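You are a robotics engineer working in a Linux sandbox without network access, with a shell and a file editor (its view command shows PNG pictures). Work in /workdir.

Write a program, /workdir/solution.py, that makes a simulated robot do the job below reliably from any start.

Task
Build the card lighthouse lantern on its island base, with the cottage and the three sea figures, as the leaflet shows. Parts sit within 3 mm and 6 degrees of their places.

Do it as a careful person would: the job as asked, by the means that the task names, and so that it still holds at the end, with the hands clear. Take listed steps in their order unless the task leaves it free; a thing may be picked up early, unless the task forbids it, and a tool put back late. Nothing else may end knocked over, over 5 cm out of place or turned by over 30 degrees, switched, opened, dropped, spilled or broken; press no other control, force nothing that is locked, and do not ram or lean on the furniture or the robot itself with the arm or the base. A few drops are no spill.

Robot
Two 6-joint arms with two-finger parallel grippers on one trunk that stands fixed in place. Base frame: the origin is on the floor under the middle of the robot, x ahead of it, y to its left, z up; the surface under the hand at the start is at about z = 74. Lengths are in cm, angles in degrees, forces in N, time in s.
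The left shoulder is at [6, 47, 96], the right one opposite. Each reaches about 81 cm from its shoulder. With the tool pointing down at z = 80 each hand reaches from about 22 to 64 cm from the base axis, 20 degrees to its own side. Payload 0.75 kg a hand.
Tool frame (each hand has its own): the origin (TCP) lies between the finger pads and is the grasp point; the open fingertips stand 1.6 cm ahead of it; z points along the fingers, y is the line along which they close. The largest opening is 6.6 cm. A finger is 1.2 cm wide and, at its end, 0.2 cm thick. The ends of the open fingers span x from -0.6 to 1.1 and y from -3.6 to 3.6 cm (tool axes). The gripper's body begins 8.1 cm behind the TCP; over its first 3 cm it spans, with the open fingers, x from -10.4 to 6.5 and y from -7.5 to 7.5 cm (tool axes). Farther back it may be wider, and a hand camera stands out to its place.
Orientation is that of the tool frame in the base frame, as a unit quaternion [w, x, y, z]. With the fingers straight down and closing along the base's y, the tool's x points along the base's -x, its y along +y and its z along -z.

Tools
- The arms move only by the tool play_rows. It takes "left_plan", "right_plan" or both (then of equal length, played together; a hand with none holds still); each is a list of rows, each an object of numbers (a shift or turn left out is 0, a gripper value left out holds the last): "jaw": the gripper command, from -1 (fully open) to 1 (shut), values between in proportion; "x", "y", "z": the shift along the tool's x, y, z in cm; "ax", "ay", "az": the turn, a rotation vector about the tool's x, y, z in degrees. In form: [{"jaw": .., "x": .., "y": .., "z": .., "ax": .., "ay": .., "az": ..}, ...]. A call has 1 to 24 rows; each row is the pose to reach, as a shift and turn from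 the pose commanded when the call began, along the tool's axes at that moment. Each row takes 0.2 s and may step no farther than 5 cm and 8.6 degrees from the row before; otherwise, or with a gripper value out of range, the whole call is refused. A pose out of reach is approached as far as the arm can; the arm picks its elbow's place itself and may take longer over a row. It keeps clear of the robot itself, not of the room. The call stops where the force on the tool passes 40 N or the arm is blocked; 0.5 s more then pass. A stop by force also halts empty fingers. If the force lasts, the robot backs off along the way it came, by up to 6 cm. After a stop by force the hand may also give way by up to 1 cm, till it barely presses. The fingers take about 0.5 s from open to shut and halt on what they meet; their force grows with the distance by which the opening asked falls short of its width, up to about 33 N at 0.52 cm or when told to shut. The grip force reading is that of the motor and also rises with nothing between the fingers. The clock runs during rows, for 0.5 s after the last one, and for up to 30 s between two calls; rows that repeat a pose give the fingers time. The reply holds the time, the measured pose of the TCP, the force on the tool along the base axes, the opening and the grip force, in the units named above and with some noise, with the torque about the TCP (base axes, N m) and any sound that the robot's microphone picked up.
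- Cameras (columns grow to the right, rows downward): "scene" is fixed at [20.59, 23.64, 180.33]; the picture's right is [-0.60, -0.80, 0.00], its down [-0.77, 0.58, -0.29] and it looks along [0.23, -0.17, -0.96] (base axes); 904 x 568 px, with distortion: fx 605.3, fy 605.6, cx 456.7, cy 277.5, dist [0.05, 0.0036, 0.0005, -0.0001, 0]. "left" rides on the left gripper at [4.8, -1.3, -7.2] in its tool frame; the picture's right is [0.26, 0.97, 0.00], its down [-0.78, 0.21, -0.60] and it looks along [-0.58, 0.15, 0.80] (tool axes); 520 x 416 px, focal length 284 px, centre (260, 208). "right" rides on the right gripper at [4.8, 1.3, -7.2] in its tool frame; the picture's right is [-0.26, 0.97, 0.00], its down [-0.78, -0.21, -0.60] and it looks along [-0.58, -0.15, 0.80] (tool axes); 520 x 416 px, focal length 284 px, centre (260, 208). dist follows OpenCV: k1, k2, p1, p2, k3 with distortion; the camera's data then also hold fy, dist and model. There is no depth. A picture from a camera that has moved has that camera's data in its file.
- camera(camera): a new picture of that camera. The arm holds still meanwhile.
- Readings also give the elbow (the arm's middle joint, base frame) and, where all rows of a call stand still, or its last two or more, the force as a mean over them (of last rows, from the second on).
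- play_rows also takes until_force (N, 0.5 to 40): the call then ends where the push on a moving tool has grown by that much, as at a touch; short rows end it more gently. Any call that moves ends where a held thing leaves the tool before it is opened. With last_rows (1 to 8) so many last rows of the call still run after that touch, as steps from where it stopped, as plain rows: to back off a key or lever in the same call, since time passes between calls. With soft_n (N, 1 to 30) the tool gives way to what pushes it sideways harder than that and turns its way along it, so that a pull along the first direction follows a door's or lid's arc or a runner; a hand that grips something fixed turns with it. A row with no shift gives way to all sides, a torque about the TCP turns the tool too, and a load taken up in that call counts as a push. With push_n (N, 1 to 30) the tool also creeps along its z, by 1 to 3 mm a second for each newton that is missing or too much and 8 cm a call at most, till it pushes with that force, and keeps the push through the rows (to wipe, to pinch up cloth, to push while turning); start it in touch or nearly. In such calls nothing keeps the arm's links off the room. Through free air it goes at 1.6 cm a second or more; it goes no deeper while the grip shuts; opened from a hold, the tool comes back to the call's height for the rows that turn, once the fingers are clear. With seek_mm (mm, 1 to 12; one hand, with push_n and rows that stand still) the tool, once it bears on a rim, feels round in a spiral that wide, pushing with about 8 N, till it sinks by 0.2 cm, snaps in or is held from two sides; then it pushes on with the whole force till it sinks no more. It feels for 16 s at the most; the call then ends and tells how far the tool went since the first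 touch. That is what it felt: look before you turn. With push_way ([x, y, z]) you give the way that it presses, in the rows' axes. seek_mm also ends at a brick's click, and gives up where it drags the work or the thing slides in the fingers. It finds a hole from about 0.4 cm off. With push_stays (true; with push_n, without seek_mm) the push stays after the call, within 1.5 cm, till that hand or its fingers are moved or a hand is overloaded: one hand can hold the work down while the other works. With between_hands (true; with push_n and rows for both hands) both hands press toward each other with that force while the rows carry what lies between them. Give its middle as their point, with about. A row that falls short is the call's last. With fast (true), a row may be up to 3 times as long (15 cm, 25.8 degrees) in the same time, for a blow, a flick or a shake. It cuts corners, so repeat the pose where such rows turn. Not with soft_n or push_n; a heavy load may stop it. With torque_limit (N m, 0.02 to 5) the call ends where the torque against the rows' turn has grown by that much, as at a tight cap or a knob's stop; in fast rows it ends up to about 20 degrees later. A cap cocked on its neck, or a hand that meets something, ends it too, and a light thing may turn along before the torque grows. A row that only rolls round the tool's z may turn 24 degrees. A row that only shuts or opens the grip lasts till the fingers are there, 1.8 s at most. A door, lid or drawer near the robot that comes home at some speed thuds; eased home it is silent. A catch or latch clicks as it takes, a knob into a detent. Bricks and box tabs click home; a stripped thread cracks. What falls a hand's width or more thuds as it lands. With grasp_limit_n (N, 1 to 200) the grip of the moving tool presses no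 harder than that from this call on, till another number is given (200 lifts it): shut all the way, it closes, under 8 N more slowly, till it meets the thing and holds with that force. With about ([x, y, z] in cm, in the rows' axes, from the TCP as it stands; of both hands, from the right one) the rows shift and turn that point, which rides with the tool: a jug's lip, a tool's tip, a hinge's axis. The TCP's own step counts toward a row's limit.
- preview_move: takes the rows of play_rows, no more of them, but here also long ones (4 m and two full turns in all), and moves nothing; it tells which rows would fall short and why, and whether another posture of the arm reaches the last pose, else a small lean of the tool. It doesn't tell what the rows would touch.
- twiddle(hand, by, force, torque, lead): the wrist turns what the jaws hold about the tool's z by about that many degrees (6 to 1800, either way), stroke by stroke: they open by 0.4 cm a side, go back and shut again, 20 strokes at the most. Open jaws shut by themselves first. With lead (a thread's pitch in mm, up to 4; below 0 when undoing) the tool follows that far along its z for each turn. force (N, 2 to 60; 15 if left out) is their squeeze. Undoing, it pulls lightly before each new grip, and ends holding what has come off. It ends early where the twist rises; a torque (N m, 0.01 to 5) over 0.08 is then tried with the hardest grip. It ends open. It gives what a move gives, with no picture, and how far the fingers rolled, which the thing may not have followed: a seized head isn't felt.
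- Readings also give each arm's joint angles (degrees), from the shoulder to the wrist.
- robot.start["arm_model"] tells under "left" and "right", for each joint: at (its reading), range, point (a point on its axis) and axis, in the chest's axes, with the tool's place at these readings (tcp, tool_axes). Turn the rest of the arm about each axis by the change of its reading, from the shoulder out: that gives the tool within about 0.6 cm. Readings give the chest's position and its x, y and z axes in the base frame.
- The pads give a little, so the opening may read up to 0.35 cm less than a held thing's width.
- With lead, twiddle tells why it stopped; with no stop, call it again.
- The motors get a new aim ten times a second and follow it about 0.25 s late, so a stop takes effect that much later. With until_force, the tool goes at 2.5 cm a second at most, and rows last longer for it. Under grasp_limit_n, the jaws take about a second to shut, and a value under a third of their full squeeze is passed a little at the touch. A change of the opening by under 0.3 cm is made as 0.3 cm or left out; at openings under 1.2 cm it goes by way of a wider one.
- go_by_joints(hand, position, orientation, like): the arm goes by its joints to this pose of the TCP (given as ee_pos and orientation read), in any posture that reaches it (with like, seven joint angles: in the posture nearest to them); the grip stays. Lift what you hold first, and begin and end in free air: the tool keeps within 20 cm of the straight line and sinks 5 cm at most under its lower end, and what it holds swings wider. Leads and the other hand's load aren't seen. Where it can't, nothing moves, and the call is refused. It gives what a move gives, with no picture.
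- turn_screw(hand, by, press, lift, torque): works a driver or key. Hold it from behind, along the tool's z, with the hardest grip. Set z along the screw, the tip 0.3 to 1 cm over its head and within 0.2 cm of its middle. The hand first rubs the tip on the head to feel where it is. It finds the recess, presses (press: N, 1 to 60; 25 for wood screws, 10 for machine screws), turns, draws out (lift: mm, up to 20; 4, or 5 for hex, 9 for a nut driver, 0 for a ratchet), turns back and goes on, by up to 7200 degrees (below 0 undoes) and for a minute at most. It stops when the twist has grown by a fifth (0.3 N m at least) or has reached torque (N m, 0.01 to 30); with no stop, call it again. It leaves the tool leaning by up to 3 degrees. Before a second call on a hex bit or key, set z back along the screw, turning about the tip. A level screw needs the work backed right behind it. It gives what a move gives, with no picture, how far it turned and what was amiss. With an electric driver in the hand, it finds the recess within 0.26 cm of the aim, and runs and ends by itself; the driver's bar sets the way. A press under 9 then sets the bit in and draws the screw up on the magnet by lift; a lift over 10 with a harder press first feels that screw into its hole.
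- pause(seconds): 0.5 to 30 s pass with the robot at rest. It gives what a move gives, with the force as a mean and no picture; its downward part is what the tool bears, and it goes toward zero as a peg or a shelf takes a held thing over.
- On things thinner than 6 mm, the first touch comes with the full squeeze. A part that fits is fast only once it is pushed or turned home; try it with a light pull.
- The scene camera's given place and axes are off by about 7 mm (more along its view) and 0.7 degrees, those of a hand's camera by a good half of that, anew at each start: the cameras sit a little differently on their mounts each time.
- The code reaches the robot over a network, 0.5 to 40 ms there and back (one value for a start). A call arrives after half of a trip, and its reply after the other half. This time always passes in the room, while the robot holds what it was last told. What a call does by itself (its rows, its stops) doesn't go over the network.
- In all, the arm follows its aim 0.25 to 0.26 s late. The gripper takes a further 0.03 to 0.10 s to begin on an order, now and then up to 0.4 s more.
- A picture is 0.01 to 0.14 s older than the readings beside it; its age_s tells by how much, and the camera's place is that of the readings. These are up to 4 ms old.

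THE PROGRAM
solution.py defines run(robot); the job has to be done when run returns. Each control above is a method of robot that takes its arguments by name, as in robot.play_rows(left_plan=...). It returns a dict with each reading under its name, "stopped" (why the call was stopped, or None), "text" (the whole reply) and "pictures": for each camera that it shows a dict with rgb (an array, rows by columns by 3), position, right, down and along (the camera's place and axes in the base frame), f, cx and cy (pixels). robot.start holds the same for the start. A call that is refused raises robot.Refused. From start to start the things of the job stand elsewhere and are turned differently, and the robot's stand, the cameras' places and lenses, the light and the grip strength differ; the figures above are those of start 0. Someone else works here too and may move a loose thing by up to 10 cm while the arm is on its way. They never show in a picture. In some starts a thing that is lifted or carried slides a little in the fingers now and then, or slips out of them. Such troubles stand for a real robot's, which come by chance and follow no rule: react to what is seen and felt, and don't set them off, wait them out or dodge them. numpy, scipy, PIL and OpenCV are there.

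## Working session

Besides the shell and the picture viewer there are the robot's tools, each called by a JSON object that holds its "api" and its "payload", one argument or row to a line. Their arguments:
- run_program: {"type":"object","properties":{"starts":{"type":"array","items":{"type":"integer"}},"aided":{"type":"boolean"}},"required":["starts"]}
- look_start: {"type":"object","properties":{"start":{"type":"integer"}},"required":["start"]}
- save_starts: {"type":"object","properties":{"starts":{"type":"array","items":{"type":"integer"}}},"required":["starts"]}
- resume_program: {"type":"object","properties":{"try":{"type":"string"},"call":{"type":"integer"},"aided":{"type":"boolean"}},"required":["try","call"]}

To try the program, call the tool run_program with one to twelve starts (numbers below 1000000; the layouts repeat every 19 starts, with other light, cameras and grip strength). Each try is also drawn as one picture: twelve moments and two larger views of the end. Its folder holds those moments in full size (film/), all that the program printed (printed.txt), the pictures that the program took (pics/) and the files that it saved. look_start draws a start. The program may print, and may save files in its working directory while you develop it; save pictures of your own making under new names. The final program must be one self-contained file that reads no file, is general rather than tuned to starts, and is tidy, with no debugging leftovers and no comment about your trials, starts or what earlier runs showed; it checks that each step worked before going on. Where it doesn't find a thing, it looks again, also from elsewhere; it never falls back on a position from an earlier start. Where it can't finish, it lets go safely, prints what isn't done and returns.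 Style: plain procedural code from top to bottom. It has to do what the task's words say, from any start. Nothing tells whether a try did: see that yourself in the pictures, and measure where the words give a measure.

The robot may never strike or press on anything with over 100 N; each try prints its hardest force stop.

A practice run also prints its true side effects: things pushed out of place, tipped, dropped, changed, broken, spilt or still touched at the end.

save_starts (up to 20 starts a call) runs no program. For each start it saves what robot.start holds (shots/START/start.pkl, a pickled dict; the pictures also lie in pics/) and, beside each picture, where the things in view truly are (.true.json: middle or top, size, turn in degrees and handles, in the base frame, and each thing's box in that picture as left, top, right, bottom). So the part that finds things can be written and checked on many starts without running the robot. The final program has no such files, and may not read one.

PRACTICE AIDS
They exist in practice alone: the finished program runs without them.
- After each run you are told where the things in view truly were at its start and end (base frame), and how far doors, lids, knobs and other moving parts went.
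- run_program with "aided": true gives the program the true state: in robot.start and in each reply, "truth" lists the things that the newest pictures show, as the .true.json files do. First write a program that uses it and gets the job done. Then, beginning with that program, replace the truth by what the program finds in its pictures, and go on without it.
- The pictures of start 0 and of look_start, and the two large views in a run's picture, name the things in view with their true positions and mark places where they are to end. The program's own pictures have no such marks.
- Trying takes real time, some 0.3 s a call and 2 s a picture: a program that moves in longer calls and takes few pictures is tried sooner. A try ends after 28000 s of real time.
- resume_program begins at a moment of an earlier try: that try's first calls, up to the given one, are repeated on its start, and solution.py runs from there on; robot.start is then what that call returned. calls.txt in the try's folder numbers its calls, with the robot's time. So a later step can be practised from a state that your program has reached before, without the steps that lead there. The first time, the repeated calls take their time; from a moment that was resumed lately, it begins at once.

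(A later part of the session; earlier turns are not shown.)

View /workdir/tmp/a.png

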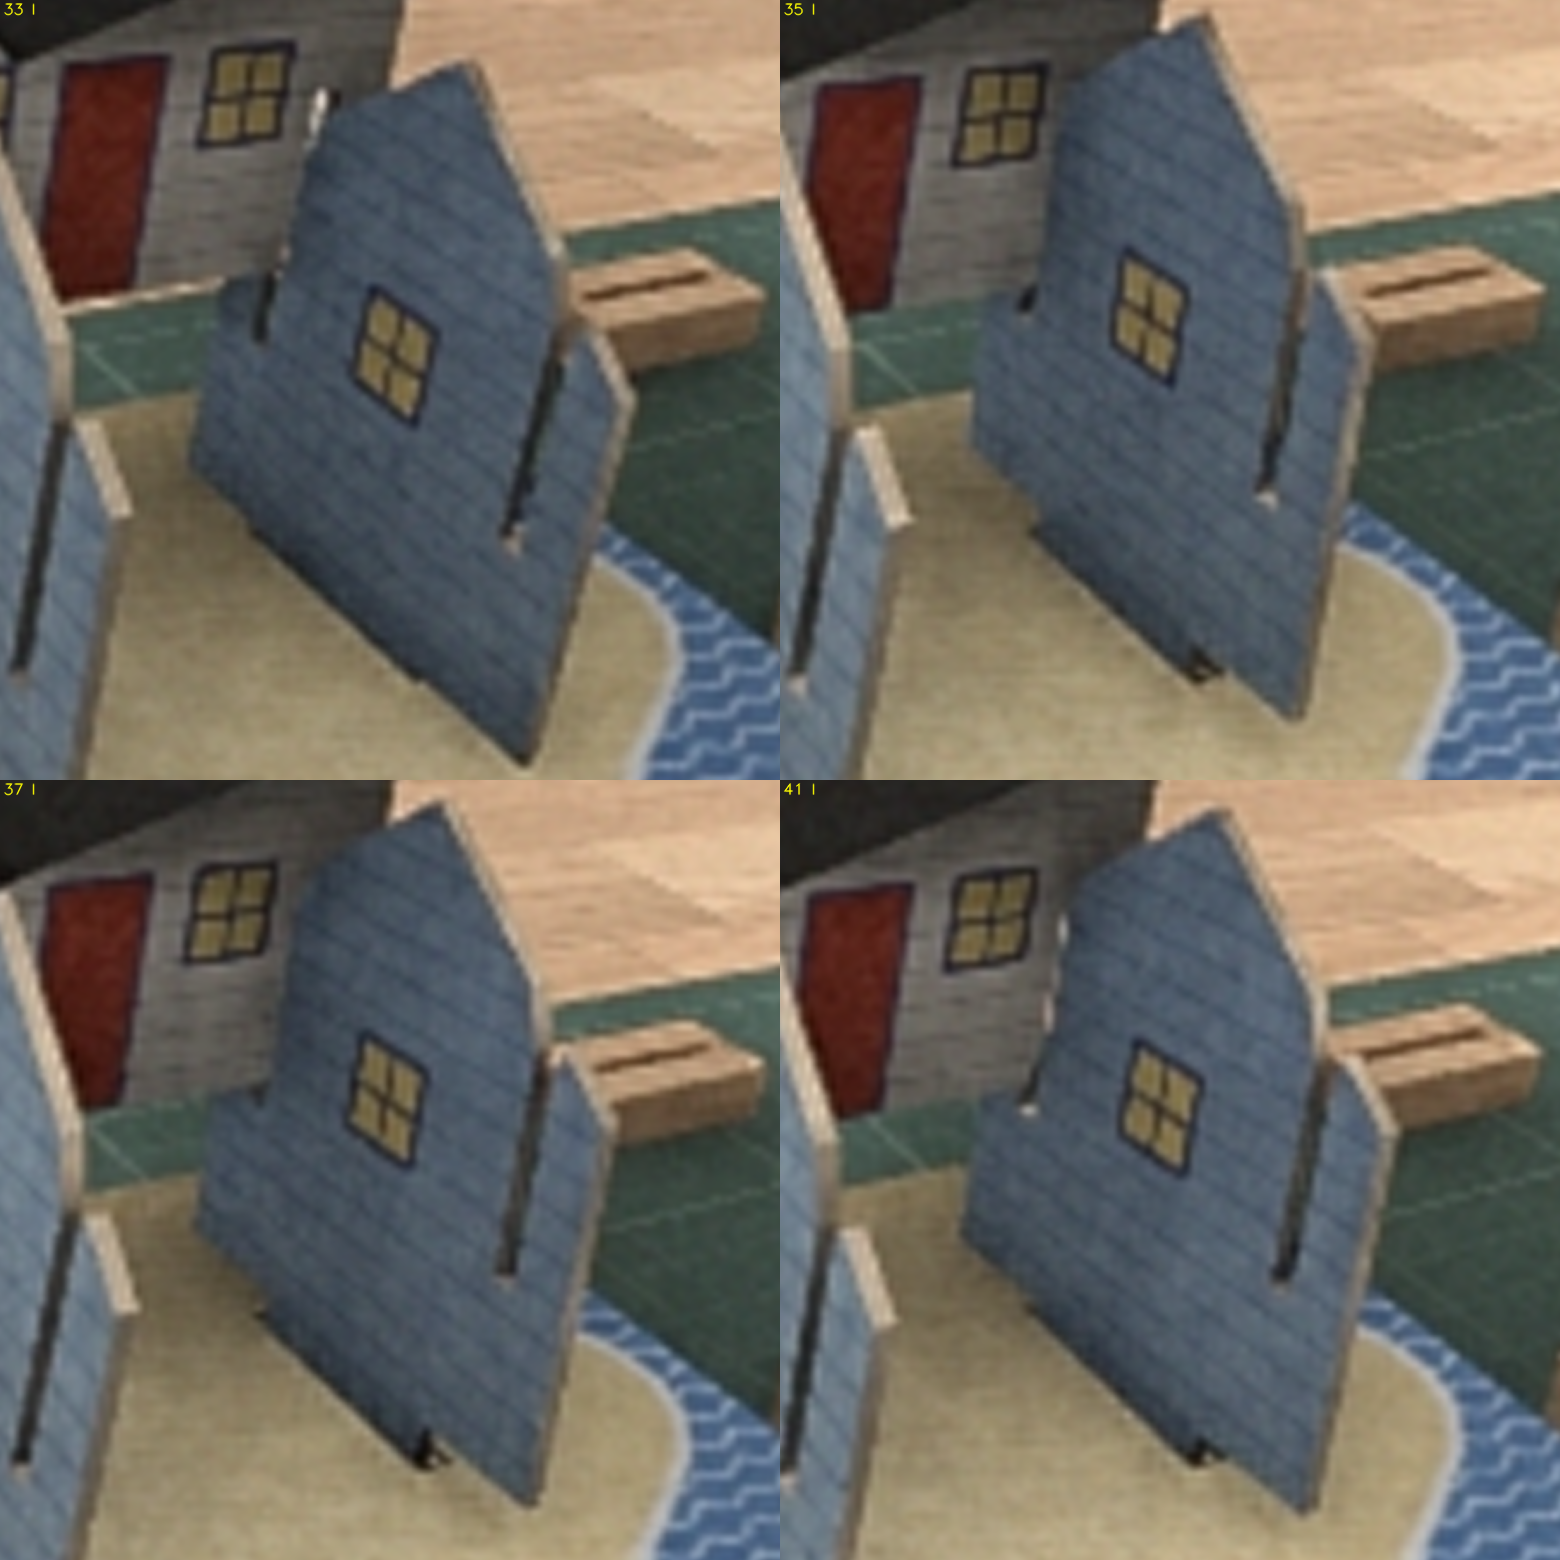

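```bash
cd /workdir; cat dev/p1b_dims.py
```

```text
# Heights over the floor, and the robot's own beam.
TABLE, MAT = 74., 74.9
BEAM = dict(front=18.8, top=84.2)

# The island with its holding corners, mat and leaflet, from the middle of its underside; x is away from the figures.
DECK = 1.56
ISLAND = (6.65, 12.05)
CORNER = dict(inner=.03, outer=.73, length=2.2, height=.73)
MAT_EDGES = (-20.47, 11.4, -32.92, 32.93)
LEAFLET = dict(x=13.6, dx=12.4, y0=-21.3, y1=21.3, z0=-.8, z1=26.5)
SPIGOT = (2.2, 6.22)
GABLE_SLOTS = ((2.38, -2.44), (2.38, -7.96))
FIGURE_SLOTS = dict(whale=(-4.615, 7.615), seahorse=(-4.615, 0.), boat=(-4.615, -7.615))
COAST = [(6.65, 10.12), (5.75, 10.77), (4.56, 10.84), (4.11, 11.24), (3.36, 11.58), (2.63, 11.63), (1.88, 11.36),
         (1.1, 10.8), (.2, 10.78), (-.46, 10.5), (-1.04, 9.82), (-1.42, 9.01), (-1.75, 7.35), (-1.81, 5.93),
         (-2.16, 4.77), (-2.45, 2.66), (-2.46, 1.22), (-2.17, -1.62), (-2.29, -4.87), (-2.16, -6.38), (-1.93, -7.37),
         (-1.52, -8.33), (-.79, -9.31), (0, -10.69), (.48, -11.18), (1.08, -11.49), (1.89, -11.45), (2.92, -10.83),
         (3.41, -11.15), (3.89, -11.43), (4.7, -11.48), (5.31, -11.22), (6.07, -10.26), (6.65, -9.)]

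# The tower: the drums' radii and common measures, then sections as (radius, height).
DRUMS = (3., 2.8, 2.6, 2.4, 2.2)
DRUM = dict(height=2.6, spigot=.6, taper=.184, shoulder=.415, rim=.36)
GALLERY_DECK, GLAZING_TOP, DOME_PLUG = .92, 3.95, .55
GALLERY = [(0, .65), (1.65, .65), (1.65, 0), (2.05, 0), (2.83, .73), (2.83, GALLERY_DECK), (1.665, GALLERY_DECK),
           (1.665, 1.37), (1.52, 1.51), (1.275, 1.51), (1.275, GALLERY_DECK), (0, GALLERY_DECK)]
LIGHT = [(0, 0), (1.09, 0), (1.2, .11), (1.2, 1.95), (0, 1.95)]
FLAME = [(.25, 1.955), (.39, 2.26), (.25, 2.82), (0, 3.1)]
DOME = [(0, 0), (1.51, 0), (1.64, .13), (1.64, DOME_PLUG), (2.3, DOME_PLUG), (2.3, 1.38), (.31, 2.85), (.47, 3.41),
        (.32, 3.77), (0, 3.77)]

# The cottage and the figures: outlines as (across, up), of gable and wall one half only.
ROOF = dict(half=3.26, rise=2.55, eave=(3.35, .13), ridge=2.82, length=4.14, chimney=.705, top=4.98)
GABLE = [(1.22, 0), (1.3, .1), (1.3, 1), (2.79, 1), (2.79, 5), (2.2, 5.46), (2.14, 5.35), (2.14, 2.97), (1.86, 2.97),
         (1.85, 5.4), (1.55, 5.96), (0, 7.17)]
WALL = [(2.52, 0), (2.62, .4), (2.62, 2), (2.89, 2), (2.89, .4), (3., 0), (3.61, 0), (3.61, 4)]
TAB = [(-1.6, 1), (-1.3, 1), (-1.3, .1), (-1.22, 0), (1.22, 0), (1.3, .1), (1.3, 1), (1.6, 1)]
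WHALE = [(3.02, 4.22), (-1.97, 4.6), (-2.61, 2.78), (-2.52, 2.07)]
SEAHORSE = [(1.34, 4.17), (.86, 5.85), (.36, 6.3), (-.4, 6.34), (-1.59, 5.26)]
BOAT = [(2.58, 2.57), (.35, 6.24), (.1, 6.34), (-.75, 6.07), (-2.28, 2.48)]
WHALE_PRINT = [(-2.5, 2.7), (-2.3, 2.1), (-1.7, 1.65), (-.7, 1.45), (.9, 1.57), (1.85, 2.05), (2.25, 2.8), (2.18, 3.4),
               (2.8, 4.1), (2.05, 3.88), (1.4, 4.12), (1.98, 3.4), (1.65, 2.8), (.95, 2.62), (.3, 2.9), (-.5, 3.55),
               (-1.3, 3.76), (-2.1, 3.45)]
SEAHORSE_PRINT = [(.5, 2.), (.65, 3.4), (.5, 4.4), (.85, 5.2), (.45, 6.05), (-.35, 6.15), (-1.35, 5.25), (-1.3, 5.05),
                  (-.4, 5.4), (.05, 5.2), (-.55, 4.4), (-.68, 3.8), (-.4, 3.1), (.15, 2.4)]
BOAT_PRINT = [(-2.15, 2.43), (-1.62, 1.55), (1.62, 1.55), (2.38, 2.43), (.18, 2.43), (.18, 6.1), (.02, 6.1),
              (.02, 2.43)]

# The gripper in the tool's frame: a finger's sections at tip and root, its knuckle, and boxes round the body.
FINGER = [(-.122, .848, .012, .2, 1.54), (-2.102, 1.956, .551, 2.636, -4.)]
KNUCKLE = dict(x=2.55, z=-5.82, radius=.8, y0=.585, y1=2.8)
PALM = [(-2.2, 2.2, -7.6, 7.6, -10., -7.3), (-3.4, 3.4, -7.6, 7.6, -10.6, -9.6), (-10.4, -3., -2.3, 2.3, -13.8, -8.6),
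        (2., 6.5, -2.5, 2.5, -9.4, -7.), (-3.6, 3., -3., 3., -23., -10.)]


def slot_faces(T):
    """A slot with its bevelled mouth. The face painted 'hole' cuts it out of the deck."""
    loops = [level(oblong(-width, width, -length, length), z) for width, length, z in (
        (.225, 1.44, DECK + .009), (.225, 1.44, DECK - .05), (.125, 1.34, DECK - .15), (.125, 1.34, .1))]
    faces = flat(loops[0], 'hole') + flat(loops[3], 'slot')
    for k, paint in enumerate(('slot', 'tan', 'slot')):
        faces += band(loops[k], loops[k + 1], paint)
    return moved(faces, T)


def spigot_profile(radius, z):
    top = z + DRUM['spigot']
    return [(radius, z, 'tan'), (radius, top - .14, 'tan'), (radius - .15, top, 'tan'), (0, top, 'tan')]


def island_faces():
    (a, b), coast = ISLAND, np.array(COAST)
    beach = coast + .13 * unit(np.roll(coast, -1, 0) - np.roll(coast, 1, 0))[:, ::-1] * [-1, 1]
    beach[[0, -1], 0] = a
    faces = block(-a, a, -b, b, 0, DECK, 'side', 'sea')
    faces += flat(level(coast, DECK + .003), 'foam') + flat(level(beach, DECK + .006), 'sand')
    faces += moved(lathe(spigot_profile(DRUMS[0] - .4, DECK)), pose((*SPIGOT, 0)))
    for spot in GABLE_SLOTS:
        faces += slot_faces(pose((*spot, 0), 90 * Z))
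    for spot in FIGURE_SLOTS.values():
        faces += slot_faces(pose((*spot, 0)))
    inner, outer, length, height = CORNER.values()
    angled = ((inner, inner), (-length, inner), (-length, outer), (outer, outer), (outer, -length), (inner, -length))
    for sx in (-1, 1):
        for sy in (-1, 1):
            corner = [(sx * (a + u), sy * (b + v)) for u, v in angled]
            faces += band(level(corner, 0), level(corner, height), 'wood') + flat(level(corner, height), 'wood')
    return faces


def drum_faces(radius, paint):
    inner, top, height = radius - DRUM['rim'], radius - DRUM['taper'], DRUM['height']
    spigot = top - DRUM['shoulder']
    return lathe([(0, 2.2, ''), (inner - .15, 2.2, 'lining'), (inner, 0, 'lining'), (radius, 0, 'lining'),
                  (top, height, paint), (spigot, height, paint)] + spigot_profile(spigot, height)[1:])


def painted(profile, paint):
    return lathe([(r, z, paint) for r, z in profile])


def hoop(r0, r1, z0, z1, paint):
    return painted(oblong(r0, r1, z0, z1) + [(r0, z0)], paint)


def roof_faces():
    c, ridge, (eave_x, eave_z) = ROOF['chimney'], ROOF['ridge'], ROOF['eave']
    section = mirrored([(ROOF['half'], 0), (eave_x, eave_z), (0, ridge)]) + [(0, ROOF['rise'])]
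    ends = [[(u, y, v) for u, v in section] for y in (-ROOF['length'], ROOF['length'])]
    foot = [(x, y, ridge + .005 - abs(x) * (ridge - eave_z) / eave_x)
            for x, y in ((-c, -c), (0, -c), (c, -c), (c, c), (0, c), (-c, c))]
    head = [(x, y, ROOF['top']) for x, y, _ in foot]
    return prism(*ends, 'navy') + band(foot, head, 'red') + flat(head, 'red')


def window(u, v):
    panes = [(u + a, v + b) for a in (-.245, .245) for b in (-.255, .255)]
    return [(oblong(u - .54, u + .54, v - .56, v + .56), 'frame')] + [
        (oblong(a - .21, a + .21, b - .22, b + .22), 'pane') for a, b in panes]


def finger_faces(side):
    tip, root = [level(oblong(x0, x1, side * y0, side * y1), z) for x0, x1, y0, y1, z in FINGER]
    return flat(tip, 'finger') + band(tip, root, 'finger')


def knuckle_faces(side):
    x, z, radius, y0, y1 = KNUCKLE.values()
    bow = [(x + radius * np.cos(a), z + radius * np.sin(a)) for a in np.radians(np.arange(-90, 91, 30))]
    section = [(-2.12, -4.), (-3.1, -7.3), (1.7, -7.3)] + bow + [(1.9, -4.)]
    return prism(*[[(u, side * y, v) for u, v in section] for y in (y0, y1)], 'finger')


def leaflet_faces():
    x, dx, y0, y1, z0, z1 = LEAFLET.values()
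    return flat([(x, y0, z0), (x, y1, z0), (x + dx, y1, z1), (x + dx, y0, z1)], 'paper')


SHAPES = dict(
    table=mesh(flat(level(oblong(24, 110, -70, 90), TABLE), 'table'), 2.),
    mat=mesh(block(*MAT_EDGES, TABLE - MAT, 0, 'wood', 'mat'), .4),
    leaflet=mesh(leaflet_faces(), .4),
    island=mesh(island_faces()),
    **{f'drum{k + 1}': mesh(drum_faces(radius, ('red', 'white')[k % 2])) for k, radius in enumerate(DRUMS)},
    gallery=mesh(painted(GALLERY, 'navy') + hoop(2.586, 2.84, 1.8, 1.97, 'white')),
    light=mesh(painted(LIGHT, 'yellow') + painted(FLAME, 'orange')),
    glazing=mesh(hoop(1.69, 1.995, 0, .74, 'navy') + hoop(1.69, 1.995, 3.2, GLAZING_TOP, 'navy')),
    dome=mesh(painted(DOME, 'red')),
    roof=mesh(roof_faces()),
    gable=mesh(card(mirrored(GABLE), 'gable', 'gable', window(0, 3.96))),
    wall=mesh(card(mirrored(WALL), 'wall', 'wall',
                   window(-1.65, 2.11) + window(1.65, 2.11) + [(oblong(-.61, .61, .01, 2.65), 'brick')])),
    whale=mesh(card(TAB + WHALE, 'pale', 'lining', [(WHALE_PRINT, 'whale')])),
    seahorse=mesh(card(TAB + SEAHORSE, 'ochre', 'lining', [(SEAHORSE_PRINT, 'amber')])),
    boat=mesh(card(TAB + BOAT, 'sail', 'lining', [(BOAT_PRINT, 'brick')])),
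    holder=mesh(block(-.857, .857, -1.9, 1.9, 0, .9, 'wood')),
    long_holder=mesh(block(-.857, .857, -4.2, 4.2, 0, .9, 'wood')),
    palm=mesh([face for box in PALM for face in block(*box, 'finger')]),
    finger_a=mesh(finger_faces(1)),
    finger_b=mesh(finger_faces(-1)),
    knuckle_a=mesh(knuckle_faces(1)),
    knuckle_b=mesh(knuckle_faces(-1)))
```

```bash
cd /workdir; export OMP_NUM_THREADS=1; cat dev/full.py; cat tmp/pl.py; grep -h "FOUND island" runs/0{24,25,26,27,28,29,30}*/log.txt -H | sed 's/.*start\([0-9]*\).log.txt.*island/\1/' | awk '{print $1%19, $1, $2,$3,$4,$7}' | sort -n | awk '!s[$1]++'
```

```text
# dev loader: whole program without hooks; restore() a saved state
import os,sys,pickle,json,time,glob
sys.path.insert(0,'/workdir/dev'); sys.path.insert(0,'/workdir/tmp')
import build
from zoom import pack,load
QUIET=[False]
def _fmt(x):
    if isinstance(x,(float,np.floating)): return f'{x:.2f}'
    if isinstance(x,np.ndarray): return '['+' '.join(f'{v:.2f}' for v in x.ravel())+']'
    return str(x)
def note(*a):
    if not QUIET[0]: print(*map(_fmt,a))
def keep(v): pass
def truth(n): return None
exec(compile(build.source(main=None,hooks=False),'sol','exec'))
np.set_printoptions(precision=2,suppress=True,linewidth=170)
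def restore(f):
    d=load(f)
    for s,k in((hands,'hands'),(things,'things'),(world,'world')): s.clear(); s.update(d[k])
    for n,t in things.items(): t['shape']=SHAPES[kind_of(n)]
    refresh()
    if 'image' in d:
        h=hands[d['side']]
        return dict(image=d['image'].astype('f4'),f=d['f'],centre=d['centre'],gain=d['gain'],hand=h,pose=h['tool']@h['mount'],truth=d['truth'])
def upright(im): return np.ascontiguousarray(im[::-1,::-1]) if im.shape[1]/im.shape[0]==1.25 else im
def overlay(view,movers,others,s=1.,box=None,reach=2.5):
    im=cv2.resize(view['image'][:,:,::-1].astype('u1'),None,fx=s,fy=s,interpolation=cv2.INTER_CUBIC)
    pts,n,off,g,w=edge_offsets(view,movers,others,reach,3)
    for p,o,gg in zip(project(view,pts)[0],off,g):
        col=(0,255,0) if gg>.3 and abs(o)<1.2 else (0,0,255)
        cv2.circle(im,tuple(int(v) for v in ((p+.5)*s-.5)*16),int(16*(.6+s/8)),col,-1,cv2.LINE_AA,4)
    if box is not None:
        if box is True:
            px=project(view,pts)[0]; box=(*(px.min(0)-12),*(px.max(0)+12)) if len(px) else (0,0,50,50)
        x0,y0,x1,y1=[max(0,int(v*s)) for v in box]; im=im[y0:y1,x0:x1]
    return np.ascontiguousarray(im[::-1,::-1]) if view['image'].shape[1]==520 else im
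def show(view,names,s=1.,box=None):
    B=scenery(view['hand']); return overlay(view,[b for b in B if b['name'] in names],[b for b in B if b['name'] not in names],s,box)
def render(view,bodies):
    h,w=view['image'].shape[:2]; out=[]
    for y in range(0,h,16):
        out.append(cast(view,np.stack(np.meshgrid(np.arange(w)*1.,np.arange(y,min(h,y+16))*1.),-1),bodies)[1])
    return upright(np.vstack(out)[:,:,::-1].astype('u1'))
def label(im,t): im=np.ascontiguousarray(im); cv2.putText(im,str(t),(3,14),0,.5,(0,255,255),1,cv2.LINE_AA); return im
def raw(f,s=1.):
    return label(cv2.resize(upright(load(f)['image'][:,:,::-1]),None,fx=s,fy=s,interpolation=cv2.INTER_AREA if s<1 else cv2.INTER_CUBIC),os.path.basename(f)[:-3]+' '+load(f)['side'][0])
def folder(a):
    r,_,s=a.partition('_'); return sorted(glob.glob(f'/workdir/runs/{int(r):03d}_start{s or "*"}'))[0]
import sys; sys.path.insert(0,'/workdir/dev')
from full import *
QUIET[0]=True
NAME={'widest tower drum':'drum1','wide tower drum':'drum2','medium tower drum':'drum3','narrow tower drum':'drum4','narrowest tower drum':'drum5','tower gallery':'gallery','battery tea light':'light','lantern glazing':'glazing','lantern dome':'dome','cottage roof':'roof','cottage gable':'gable'}
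for s in map(int,sys.argv[1:]):
    T={}; gab=[]
    for f in glob.glob(f'/workdir/shots/{s}/pics/*.true.json'):
        j=json.load(open(f)); j=j if isinstance(j,list) else j.get('things',j)
        for t in j:
            if NAME.get(t['name'])=='gable': gab.append(tuple(t['centre']))
            elif t['name'] in NAME: T[NAME[t['name']]]=t
    restore(folder('26_32')+'/s010.pk')
    for h in hands.values(): h['error']*=0; h['failures']=[]; h['load']=None
    off=np.array([*(np.array(min(gab))[:2]-(60.5,-30.5)),0])
    for n,t in things.items():
        if n=='island' or kind_of(n) in CARDS: t['pose']=pose(off)@t['pose']
    for n,t in T.items():
        R=pose(turn=(t['yaw']+90)*Z)@pose(turn=(90 if t['tilt']==90 else 0)*Y)
        P=pose(np.array(t['centre'])-apply(R,SHAPES[n]['centre']))@R
        things[n]=dict(shape=SHAPES[n],name=n,pose=raised(P,-afloat(n,P)))
    out=[]; t0=time.time()
    def move(name,scene,early=None):
        c,h,g,p=plan(name,scene,early)
        out.append(f"{name.replace('drum','d').replace(' ','')[:6]}{'' if p['final'] else '*'}:{h['side'][0]}{c:.1f}")
        if c==np.inf: raise RuntimeError
        if things[name].pop('racked',False): world['empty holders'].append((holder_of(kind_of(name)),things[name]['pose'],None))
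        things[name].update(pose=p['pose'],seated=p['final'])
    try:
        for name in STEPS:
            for k in range(5):
                if seated(name): break
                make_room(name); move(name,standing(name))
    except RuntimeError: out.append('FAIL')
    print(s,round(time.time()-t0),' '.join(out),flush=True)
0 38 [52.37 2.98 75.99] 0.02]
1 39 [51.99 -2.46 75.99] -0.49]
2 40 [52.36 -2.04 75.99] -0.96]
3 41 [52.61 -1.77 75.99] 0.15]
4 42 [47.40 -7.02 75.99] 0.70]
5 43 [52.35 -2.10 75.99] 0.05]
6 25 [47.26 -7.32 75.99] -0.52]
7 26 [51.70 -2.76 75.99] -1.62]
8 27 [52.62 3.17 75.98] 0.12]
9 47 [52.65 -1.64 75.99] 0.53]
10 48 [52.64 -1.61 75.99] 1.30]
11 49 [46.54 2.23 75.99] -1.69]
12 50 [51.82 -11.78 75.98] 0.62]
13 32 [52.59 -1.79 75.99] -0.25]
14 33 [51.76 -2.41 75.99] -0.78]
15 34 [52.45 -1.79 75.99] -0.15]
16 35 [52.45 -1.98 75.99] -0.75]
17 36 [52.48 -2.08 75.99] -0.77]
18 56 [47.59 -1.84 75.99] 0.20]
```

```bash
cd /workdir; export OMP_NUM_THREADS=1; cat > tmp/il.py <<'E'
import glob,re,sys,numpy as np
np.set_printoptions(precision=2, suppress=True, linewidth=200)
num=lambda s:[float(x) for x in re.findall(r'-?\d+\.\d+',s)]
for f in sorted(glob.glob('/workdir/runs/0[23]*/log.txt')):
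    r=int(f.split('/')[3][:3])
    if r<int(sys.argv[1]): continue
    on=False;out=''
    for l in open(f):
        t=l.split(None,1)[1] if ' ' in l else ''
        if t.startswith('straddling'):
            on=True; out+=' |S%s'%np.array(num(t)[:3])
        elif on and t.startswith('lining'): v=num(t); out+=' L(%.2f %.2f %.2f)'%(v[0],v[1],v[3])
        elif on and t.startswith('dipped'): out+=' D(%.2f %.2f %.2f)'%tuple(num(t)[:3])
        elif on and t.startswith('stir'): out+='s'
        elif on and t.startswith('lowered'): out+=' l'
        elif on and t.startswith('in wall'): print(f.split('/')[3][:12].replace('start',''),t[3:9],out[:230]); on=False; out=''
E
python tmp/il.py 28
```

```text
028_26 wall a  |S[-0.13 -0.01 -0.82] L(0.05 0.08 -0.42) L(-0.02 -0.01 -0.09) D(0.06 0.02 -0.03) l
028_26 wall b  |S[-0.14 -0.04 -0.98] L(0.07 0.09 -0.58) L(-0.10 -0.09 -0.50) L(0.02 0.05 0.05) D(0.06 0.08 -0.19)s ls l
028_27 wall a  |S[-0.01  0.03 -0.75] L(0.16 0.13 -0.35) L(-0.01 -0.02 0.02) D(-0.03 0.00 -0.06) l
028_27 wall b  |S[-0.15 -0.02 -1.13] L(0.09 0.15 -0.73) L(-0.03 -0.01 -0.03) D(0.06 -0.01 -0.02) l
028_33 wall a  |S[-0.17 -0.07 -1.  ] L(0.05 0.06 -0.60) L(0.01 -0.05 -0.24) D(-0.14 -0.10 -0.86)s D(-0.23 -0.12 -0.47)ss l
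028_33 wall b  |S[-0.03  0.01 -1.06] L(0.20 0.18 -0.66) L(0.03 -0.03 0.06) D(0.02 -0.01 -0.10) l l
028_34 wall a  |S[-0.18 -0.06 -0.91] L(0.03 0.06 -0.51) L(-0.06 0.00 -0.23) L(-0.04 0.12 0.09) L(-0.06 0.05 0.04) D(-0.10 0.06 -0.23)s
028_34 wall b  |S[-0.21 -0.06 -1.14] L(0.04 0.11 -0.74) L(-0.01 0.00 0.03) D(-0.02 -0.06 -0.24)s l ls
028_35 wall a  |S[-0.12 -0.01 -1.01] L(0.11 0.12 -0.61) L(0.01 0.03 0.25) D(0.06 0.14 0.06) l
028_35 wall b  |S[-0.09 -0.04 -1.14] L(0.16 0.14 -0.74) L(-0.01 -0.02 -0.15) D(-0.06 -0.02 -0.20)s ls ls
028_36 wall a  |S[-0.2   0.04 -1.15] L(0.07 0.18 -0.75) L(-0.07 0.06 -0.06) L(-0.10 -0.03 -0.05) L(-0.06 0.02 0.31) D(-0.09 0.13 -0.12) D(-0.09 0.13 -0.07) l
028_36 wall b  |S[-0.21 -0.08 -1.19] L(0.05 0.11 -0.79) L(0.01 0.07 0.05) L(-0.06 -0.07 0.07) L(0.00 -0.01 0.05) D(0.09 0.09 -0.10) l lsss
028_38 wall a  |S[-0.06  0.06 -0.92] L(0.13 0.18 -0.52) L(-0.01 0.07 0.30) L(-0.09 0.04 0.03) L(-0.01 0.08 -0.29) D(-0.04 0.16 0.18)
028_38 wall b  |S[-0.14 -0.03 -0.92] L(0.04 0.11 -0.52) L(-0.11 -0.12 -0.52) L(-0.04 0.01 -0.26) L(0.01 0.05 0.02) D(-0.01 0.15 -0.19)s D(-0.10 0.08 -0.02) l
028_39 wall a  |S[-0.04  0.07 -0.91] L(0.17 0.19 -0.51) L(0.09 0.02 0.04) L(-0.16 0.06 -0.09) L(0.01 0.06 -0.02) D(0.02 0.10 -0.21)s l l
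028_39 wall b  |S[ 0.02 -0.04 -1.1 ] L(0.26 0.13 -0.70) L(0.01 -0.08 -0.24) L(0.04 -0.01 0.19) D(0.09 0.05 -0.08) l l
028_42 wall a  |S[-0.05 -0.02 -1.02] L(0.19 0.15 -0.62) L(0.06 0.06 0.13) L(-0.09 -0.06 0.14) L(-0.06 -0.03 0.07) D(-0.07 -0.01 0.01) l l
028_42 wall b  |S[-0.2  -0.1  -1.16] L(0.08 0.11 -0.76) L(-0.03 -0.04 -0.49) L(0.00 -0.04 -0.47) L(-0.01 -0.04 -0.46) D(-0.22 -0.23 -0.96)s D(-0.12 -0.06 -0.12) l ls l
028_43 wall a  |S[-0.02  0.12 -0.69] L(0.14 0.21 -0.29) L(-0.09 -0.03 0.36) L(0.04 0.02 0.17) D(0.11 0.09 0.08) l
028_43 wall b  |S[-0.12  0.06 -0.9 ] L(0.08 0.20 -0.50) L(-0.07 -0.07 -0.32) L(-0.07 -0.09 -0.17) L(-0.08 -0.08 -0.15) D(-0.11 -0.08 -0.25)s l l
029_40 wall a  |S[-0.01  0.05 -0.92] L(0.19 0.16 -0.52) L(-0.14 -0.03 -0.11) L(-0.02 0.07 0.16) L(-0.03 0.04 0.11) D(0.01 0.09 -0.09) l
029_40 wall b  |S[ 0.03 -0.03 -1.12] L(0.27 0.15 -0.72) L(-0.06 0.05 -0.22) L(-0.06 -0.03 -0.07) L(0.01 -0.01 0.14) D(0.08 0.10 -0.04) l l
029_41 wall a  |S[-0.09 -0.03 -1.13] L(0.16 0.11 -0.73) L(0.00 0.03 0.16) D(-0.04 0.02 -0.15)s
029_41 wall b  |S[-0.06 -0.   -0.97] L(0.16 0.15 -0.57) L(-0.01 -0.08 -0.47) L(-0.03 -0.11 -0.47) L(-0.03 -0.11 -0.47) D(-0.24 -0.27 -1.21)ssss D(0.29 0.20 -0.26)s ls l
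029_44 wall a  |S[-0.06 -0.03 -0.94] L(0.16 0.12 -0.54) L(-0.13 -0.02 -0.11) L(-0.15 -0.08 -0.06) L(-0.10 -0.07 -0.05) D(-0.06 0.01 0.03) l l
029_44 wall b  |S[-0.22 -0.11 -1.23] L(0.06 0.12 -0.83) L(0.03 -0.00 -0.05) D(0.09 0.01 -0.07) l l
029_47 wall a  |S[-0.15  0.02 -1.03] L(0.08 0.14 -0.63) L(0.01 0.10 0.33) L(-0.08 -0.04 0.18) L(-0.05 0.10 0.17) D(-0.01 0.08 0.01) l
029_47 wall b  |S[-0.05  0.04 -1.02] L(0.18 0.19 -0.62) L(-0.02 -0.02 -0.20) D(-0.11 -0.07 -0.52) D(-0.11 -0.05 -0.25)s l l lssssssssssss
029_48 wall a  |S[-0.08 -0.01 -0.91] L(0.11 0.10 -0.51) L(0.04 0.04 0.14) D(0.08 0.11 0.05) l
029_48 wall b  |S[-0.16  0.05 -0.88] L(0.04 0.18 -0.48) L(-0.08 0.01 -0.47) L(-0.08 -0.02 -0.47) L(-0.05 -0.00 -0.19) D(-0.08 0.01 -0.56) D(-0.08 0.08 -0.09) l l
029_49 wall a  |S[-0.13 -0.02 -1.08] L(0.09 0.16 -0.68) L(-0.07 0.06 -0.11) L(-0.11 -0.00 -0.08) L(-0.01 0.06 0.18) D(-0.07 0.01 -0.33)s l l
029_49 wall b  |S[-0.11 -0.05 -0.98] L(0.09 0.13 -0.58) L(-0.07 0.01 -0.50) L(-0.07 0.00 -0.50) L(-0.08 -0.05 -0.48) D(-0.24 -0.21 -1.21)sss D(0.19 0.05 -0.28)s lss ls ls
029_50 wall a  |S[-0.09  0.01 -1.04] L(0.19 0.15 -0.64) L(0.00 0.07 0.07) L(-0.11 -0.01 0.07) L(-0.12 0.01 0.06) D(-0.22 0.02 -0.28)s l l
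029_50 wall b  |S[-0.17 -0.09 -1.13] L(0.12 0.09 -0.73) L(-0.07 -0.01 -0.25) L(-0.06 -0.05 -0.23) L(-0.06 -0.07 -0.21) D(-0.14 -0.15 -0.69)s D(-0.10 -0.12 -0.05) ls l
029_52 wall a  |S[-0.05  0.02 -1.11] L(0.19 0.17 -0.71) L(0.01 0.02 -0.11) D(-0.01 0.04 -0.24)s
029_52 wall b  |S[ 0.01 -0.08 -1.19] L(0.27 0.10 -0.79) L(0.09 0.18 0.20) L(-0.04 -0.14 -0.02) L(-0.02 0.12 -0.13) D(-0.18 -0.25 -0.80)sssss l l
029_56 wall a  |S[-0.13  0.03 -1.17] L(0.13 0.22 -0.77) L(-0.02 -0.00 -0.20) D(-0.10 0.06 -0.39) D(-0.15 0.05 -0.28)s ls l
029_56 wall b  |S[-0.06 -0.08 -1.2 ] L(0.19 0.15 -0.80) L(-0.02 -0.05 -0.02) D(-0.01 -0.07 -0.18)s ls l
029_61 wall a  |S[-0.07 -0.02 -1.01] L(0.17 0.15 -0.61) L(0.02 0.05 0.16) L(-0.04 -0.01 0.15) D(-0.07 -0.02 -0.18)s l l
029_61 wall b  |S[-0.06 -0.09 -1.1 ] L(0.20 0.11 -0.70) L(0.03 -0.00 -0.03) D(0.06 0.04 0.00) l l
030_57 wall a  |S[-0.05  0.06 -1.07] L(0.17 0.20 -0.67) L(-0.22 -0.13 -0.06) L(-0.02 0.09 -0.35) L(-0.12 0.12 -0.12) D(-0.31 -0.08 -0.84)ssssss |S[-0.45  0.17 -0.68] L(-0.31 0.26 -0.28) L(-0.20 0.14 -0.07) L(-0.20 0.13 -0.06) L(-0.18 0.13 -0.06
030_58 wall a  |S[-0.08  0.02 -1.16] L(0.18 0.16 -0.76) L(-0.08 0.04 0.01) L(-0.01 -0.01 -0.04) D(-0.01 0.05 -0.25)s
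030_58 wall b  |S[-0.19 -0.11 -0.82] L(-0.00 0.01 -0.42) L(-0.05 -0.09 -0.39) L(-0.06 -0.08 -0.38) L(-0.07 -0.07 -0.38) D(-0.25 -0.19 -1.12)sss D(0.23 -0.10 -0.23)s ls l
030_62 wall a  |S[-0.08 -0.01 -1.11] L(0.17 0.13 -0.71) L(0.03 0.10 0.13) L(-0.15 -0.01 0.06) L(0.04 0.05 0.09) D(-0.10 0.10 -0.18)s
030_62 wall b  |S[-0.13  0.04 -1.08] L(0.10 0.21 -0.68) L(0.08 0.05 0.09) L(0.01 -0.03 0.05) D(0.01 -0.02 -0.27)s l l
030_64 wall a  |S[-0.21 -0.07 -1.08] L(0.02 0.05 -0.68) L(-0.09 0.06 0.07) L(-0.09 -0.06 0.12) L(-0.09 -0.05 0.10) D(-0.03 0.11 -0.11) l l
030_64 wall b  |S[-0.15 -0.02 -1.1 ] L(0.09 0.13 -0.70) L(0.09 0.12 0.02) L(-0.03 -0.00 0.06) D(-0.12 -0.07 -0.44)s l l
030_69 wall a  |S[-0.03  0.02 -0.96] L(0.22 0.15 -0.56) L(0.13 0.08 0.01) L(-0.12 -0.02 0.19) L(-0.00 -0.00 0.30) D(-0.03 0.09 -0.27)s l l
030_69 wall b  |S[-0.   -0.01 -1.15] L(0.29 0.17 -0.75) L(0.05 0.06 -0.17) L(0.04 -0.01 -0.14) D(-0.06 -0.08 -0.39)s lsss l l
030_70 wall a  |S[-0.1   0.03 -1.11] L(0.15 0.16 -0.71) L(-0.13 0.01 -0.07) L(0.04 0.04 -0.08) L(-0.09 -0.03 -0.10) D(-0.12 0.03 -0.40)s l
030_70 wall b  |S[-0.09 -0.03 -1.13] L(0.15 0.13 -0.73) L(0.03 0.04 -0.06) D(0.05 0.07 -0.20)s ls l
030_72 wall a  |S[ 0.04  0.06 -0.82] L(0.23 0.16 -0.42) L(-0.03 -0.05 -0.05) D(-0.03 -0.01 -0.13) l
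030_72 wall b  |S[ 0.08  0.04 -0.95] L(0.29 0.18 -0.55) L(0.05 0.08 0.17) L(-0.07 0.00 0.12) L(-0.00 -0.00 -0.11) D(-0.02 0.11 -0.16)s l l
030_73 wall a  |S[ 0.06  0.01 -0.74] L(0.23 0.11 -0.34) L(-0.04 -0.04 -0.04) D(-0.01 0.07 0.17)
030_73 wall b  |S[-0.01  0.01 -0.99] L(0.21 0.16 -0.59) L(0.03 0.07 0.04) L(-0.04 -0.06 0.01) L(-0.01 0.06 -0.02) D(-0.00 0.04 -0.27)s l l
030_75 wall a  |S[-0.19 -0.03 -0.93] L(0.02 0.13 -0.53) L(-0.20 -0.09 -0.38) L(0.01 0.02 0.06) D(-0.01 0.03 -0.28)s lss l
030_75 wall b  |S[-0.14 -0.11 -1.19] L(0.11 0.11 -0.79) L(0.06 0.09 0.10) L(0.01 0.04 0.07) D(-0.06 -0.01 -0.32)s ls l l
```

```bash
cd /workdir; export OMP_NUM_THREADS=1; cat > tmp/el.py <<'E'
import glob,re,sys,numpy as np
np.set_printoptions(precision=2, suppress=True, linewidth=200)
num=lambda s:[float(x) for x in re.findall(r'-?\d+\.\d+',s)]
A=[]
for f in sorted(glob.glob('/workdir/runs/0[23]*/log.txt')):
    r=int(f.split('/')[3][:3])
    if r<28: continue
    E={'left':[],'right':[]}; side=None; part=None; prev=None
    for l in open(f):
        t=l.split(None,1)[1] if ' ' in l else ''
        if t.startswith('PLAN'): side='left' if ' left ' in t else 'right'; part=t.split()[1]
        elif t.startswith('steer'): sag=num(t)[3:]; prev=None
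        elif t.startswith('ease'):
            v=num(t); E[side].append(v[6:]); A.append(v+sag+[prev[8] if prev else np.nan, part=='wall']); prev=v
    print(f.split('/')[3][:12].replace('start',''),*[(s[0],np.mean(e,0),np.std(e,0)) for s,e in E.items() if e])
A=np.array(A); print(A.shape)
for j in (2,3,5):
    print(j,'corr with sag',np.polyfit(A[:,12+j],A[:,6+j],1),np.corrcoef(A[:,12+j],A[:,6+j])[0,1])
ok=~np.isnan(A[:,18]); print('auto',np.corrcoef(A[ok,18],A[ok,8])[0,1], np.percentile(A[:,8],[1,5,25,50,75,95,99]), np.percentile(A[A[:,19]>0,8],[1,5,25,50,75,95,99]))
print(np.linalg.lstsq(np.c_[A[:,[0,1,4,14]],np.sign(A[:,1]),np.ones(len(A))],A[:,8],rcond=None)[0])
E
python tmp/el.py | cut -c1-250 | sed 's/array//g'
```

```text
028_26 ('l', ([ 0.02, -0.12, -0.02, -0.07, -0.01,  0.05]), ([0.05, 0.12, 0.05, 0.16, 0.23, 0.19])) ('r', ([-0.  , -0.11, -0.02, -0.02, -0.08, -0.03]), ([0.04, 0.19, 0.1 , 0.1 , 0.18, 0.13]))
028_27 ('l', ([-0.  , -0.05, -0.01,  0.01, -0.03,  0.02]), ([0.06, 0.14, 0.06, 0.11, 0.19, 0.15])) ('r', ([-0.  , -0.08, -0.  ,  0.02, -0.14, -0.12]), ([0.05, 0.13, 0.07, 0.16, 0.19, 0.19]))
028_33 ('l', ([ 0.01, -0.11, -0.01, -0.03, -0.07,  0.07]), ([0.06, 0.13, 0.08, 0.16, 0.25, 0.18])) ('r', ([ 0.  , -0.13, -0.01, -0.05, -0.03, -0.02]), ([0.05, 0.2 , 0.06, 0.11, 0.17, 0.15]))
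028_34 ('l', ([ 0.01, -0.03, -0.03, -0.02, -0.01,  0.  ]), ([0.05, 0.11, 0.08, 0.14, 0.22, 0.12])) ('r', ([-0.01, -0.1 , -0.01, -0.04, -0.08, -0.06]), ([0.05, 0.17, 0.06, 0.13, 0.16, 0.19]))
028_35 ('l', ([ 0.  , -0.03,  0.  , -0.01, -0.1 ,  0.04]), ([0.06, 0.13, 0.04, 0.15, 0.2 , 0.15])) ('r', ([-0.02, -0.08, -0.  , -0.03, -0.08, -0.07]), ([0.06, 0.16, 0.07, 0.14, 0.19, 0.17]))
028_36 ('l', ([-0.01, -0.05, -0.01,  0.01, -0.07,  0.02]), ([0.05, 0.13, 0.05, 0.14, 0.21, 0.2 ])) ('r', ([-0.01, -0.08,  0.  , -0.04, -0.1 , -0.05]), ([0.04, 0.18, 0.1 , 0.1 , 0.22, 0.13]))
028_38 ('l', ([ 0.01, -0.06, -0.01, -0.01, -0.06,  0.07]), ([0.06, 0.12, 0.05, 0.13, 0.21, 0.13])) ('r', ([-0.01, -0.08, -0.06, -0.09, -0.05, -0.  ]), ([0.05, 0.18, 0.11, 0.17, 0.19, 0.17]))
028_39 ('l', ([-0.01, -0.09, -0.  ,  0.02, -0.07, -0.02]), ([0.04, 0.09, 0.05, 0.17, 0.17, 0.15])) ('r', ([ 0.  , -0.02, -0.06, -0.04, -0.01, -0.04]), ([0.04, 0.19, 0.18, 0.11, 0.27, 0.12]))
028_42 ('l', ([ 0.01, -0.06, -0.01, -0.02, -0.06,  0.04]), ([0.05, 0.12, 0.07, 0.13, 0.23, 0.14])) ('r', ([ 0.  , -0.08, -0.  , -0.  , -0.17, -0.  ]), ([0.04, 0.16, 0.05, 0.07, 0.15, 0.07]))
028_43 ('l', ([ 0.  , -0.06, -0.01,  0.01, -0.05,  0.05]), ([0.04, 0.15, 0.06, 0.14, 0.17, 0.15])) ('r', ([-0.  , -0.08,  0.  , -0.03, -0.12, -0.07]), ([0.05, 0.16, 0.13, 0.12, 0.23, 0.17]))
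029_40 ('l', ([-0.  , -0.09, -0.  ,  0.02, -0.11,  0.01]), ([0.05, 0.13, 0.05, 0.16, 0.2 , 0.16])) ('r', ([-0.01, -0.05,  0.01, -0.06, -0.09, -0.04]), ([0.06, 0.16, 0.1 , 0.12, 0.19, 0.14]))
029_41 ('l', ([ 0.  , -0.08, -0.01, -0.05, -0.06,  0.04]), ([0.04, 0.11, 0.06, 0.13, 0.21, 0.17])) ('r', ([ 0.03, -0.12, -0.02, -0.04, -0.11, -0.03]), ([0.04, 0.16, 0.07, 0.12, 0.19, 0.15]))
029_44 ('l', ([ 0.01, -0.1 , -0.01, -0.  , -0.09,  0.05]), ([0.04, 0.13, 0.05, 0.14, 0.24, 0.13])) ('r', ([ 0.  , -0.07, -0.01, -0.05, -0.12,  0.01]), ([0.06, 0.12, 0.06, 0.11, 0.2 , 0.13]))
029_47 ('l', ([ 0.01, -0.06, -0.01, -0.07, -0.1 ,  0.03]), ([0.06, 0.13, 0.04, 0.14, 0.2 , 0.18])) ('r', ([-0.01, -0.1 , -0.  , -0.05, -0.09, -0.05]), ([0.05, 0.19, 0.07, 0.13, 0.15, 0.15]))
029_48 ('l', ([-0.  , -0.09, -0.02, -0.  , -0.02, -0.01]), ([0.04, 0.11, 0.06, 0.17, 0.2 , 0.16])) ('r', ([-0.01, -0.09, -0.02, -0.07, -0.05, -0.03]), ([0.05, 0.2 , 0.07, 0.11, 0.18, 0.13]))
029_49 ('l', ([ 0.01, -0.02, -0.01, -0.01,  0.01,  0.04]), ([0.04, 0.11, 0.05, 0.06, 0.19, 0.09])) ('r', ([-0.01, -0.14, -0.01, -0.05, -0.11, -0.03]), ([0.06, 0.17, 0.1 , 0.12, 0.18, 0.14]))
029_50 ('l', ([ 0.01, -0.03, -0.01, -0.07, -0.05,  0.07]), ([0.06, 0.09, 0.06, 0.2 , 0.21, 0.21])) ('r', ([-0.01, -0.1 , -0.02, -0.03, -0.06, -0.  ]), ([0.04, 0.17, 0.05, 0.07, 0.21, 0.12]))
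029_52 ('l', ([ 0.  , -0.08, -0.01, -0.03, -0.11,  0.05]), ([0.05, 0.1 , 0.06, 0.17, 0.19, 0.19])) ('r', ([ 0.01, -0.11, -0.  , -0.05, -0.06, -0.04]), ([0.05, 0.16, 0.07, 0.1 , 0.19, 0.13]))
029_56 ('l', ([-0.01, -0.06, -0.  , -0.03, -0.05,  0.02]), ([0.05, 0.13, 0.06, 0.13, 0.19, 0.16])) ('r', ([-0.01, -0.11, -0.01, -0.05, -0.12,  0.01]), ([0.05, 0.14, 0.06, 0.13, 0.18, 0.14]))
029_61 ('l', ([ 0.01, -0.08, -0.  , -0.05, -0.1 ,  0.07]), ([0.05, 0.13, 0.06, 0.13, 0.23, 0.15])) ('r', ([ 0.01, -0.08, -0.01, -0.02, -0.08,  0.  ]), ([0.04, 0.17, 0.06, 0.09, 0.18, 0.1 ]))
030_57 ('r', ([-0.04, -0.11, -0.04, -0.07, -0.13, -0.01]), ([0.07, 0.22, 0.17, 0.22, 0.2 , 0.23]))
030_58 ('l', ([ 0.  , -0.07, -0.02, -0.01, -0.07,  0.02]), ([0.05, 0.12, 0.07, 0.14, 0.21, 0.16])) ('r', ([ 0.  , -0.15, -0.  , -0.04, -0.11, -0.05]), ([0.05, 0.2 , 0.04, 0.13, 0.18, 0.12]))
030_62 ('l', ([ 0.  , -0.09, -0.  ,  0.02, -0.05,  0.04]), ([0.04, 0.1 , 0.06, 0.14, 0.21, 0.13])) ('r', ([-0.01, -0.06, -0.02, -0.08, -0.05, -0.02]), ([0.04, 0.14, 0.09, 0.12, 0.21, 0.15]))
030_64 ('l', ([ 0.  , -0.08, -0.02, -0.02, -0.04, -0.01]), ([0.05, 0.14, 0.06, 0.17, 0.21, 0.2 ])) ('r', ([ 0.01, -0.09, -0.  , -0.05, -0.08, -0.04]), ([0.06, 0.19, 0.07, 0.12, 0.21, 0.18]))
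030_65 ('r', ([-0.01, -0.01, -0.03, -0.05, -0.09, -0.02]), ([0.05, 0.19, 0.1 , 0.09, 0.19, 0.16]))
030_69 ('l', ([-0.01, -0.02, -0.05,  0.05, -0.05, -0.06]), ([0.05, 0.12, 0.09, 0.21, 0.23, 0.15])) ('r', ([-0.02, -0.12, -0.01, -0.02, -0.11, -0.03]), ([0.05, 0.16, 0.06, 0.1 , 0.25, 0.13]))
030_70 ('l', ([ 0.02, -0.04, -0.02, -0.  , -0.02,  0.08]), ([0.04, 0.11, 0.06, 0.16, 0.24, 0.19])) ('r', ([ 0.  , -0.12, -0.01, -0.04, -0.1 , -0.07]), ([0.04, 0.16, 0.08, 0.14, 0.17, 0.13]))
030_72 ('l', ([ 0.01, -0.05, -0.  , -0.04, -0.07,  0.01]), ([0.04, 0.12, 0.08, 0.12, 0.26, 0.1 ])) ('r', ([-0.01, -0.07, -0.01, -0.08, -0.07, -0.03]), ([0.06, 0.15, 0.08, 0.14, 0.17, 0.15]))
030_73 ('l', ([-0.  , -0.07, -0.  ,  0.  , -0.08,  0.04]), ([0.05, 0.09, 0.04, 0.14, 0.16, 0.16])) ('r', ([ 0.  , -0.04, -0.03, -0.08, -0.02, -0.01]), ([0.06, 0.15, 0.11, 0.14, 0.19, 0.15]))
030_75 ('l', ([-0.01, -0.08, -0.01, -0.03, -0.06,  0.  ]), ([0.04, 0.14, 0.06, 0.1 , 0.16, 0.12])) ('r', ([-0.01, -0.12, -0.02,  0.  , -0.12, -0.05]), ([0.05, 0.16, 0.06, 0.09, 0.22, 0.14]))
(3554, 20)
2 corr with sag [-0.   -0.01] -0.0024004269975239625
3 corr with sag [-0.17 -0.02] -0.21676999081979034
5 corr with sag [-0.12  0.  ] -0.12203569193627753
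auto 0.00874874411506075 [-0.27 -0.12 -0.04 -0.01  0.02  0.09  0.18] [-0.45 -0.21 -0.05 -0.01  0.02  0.11  0.28]
[ 0.01  0.06  0.06 -0.    0.01 -0.03]
```

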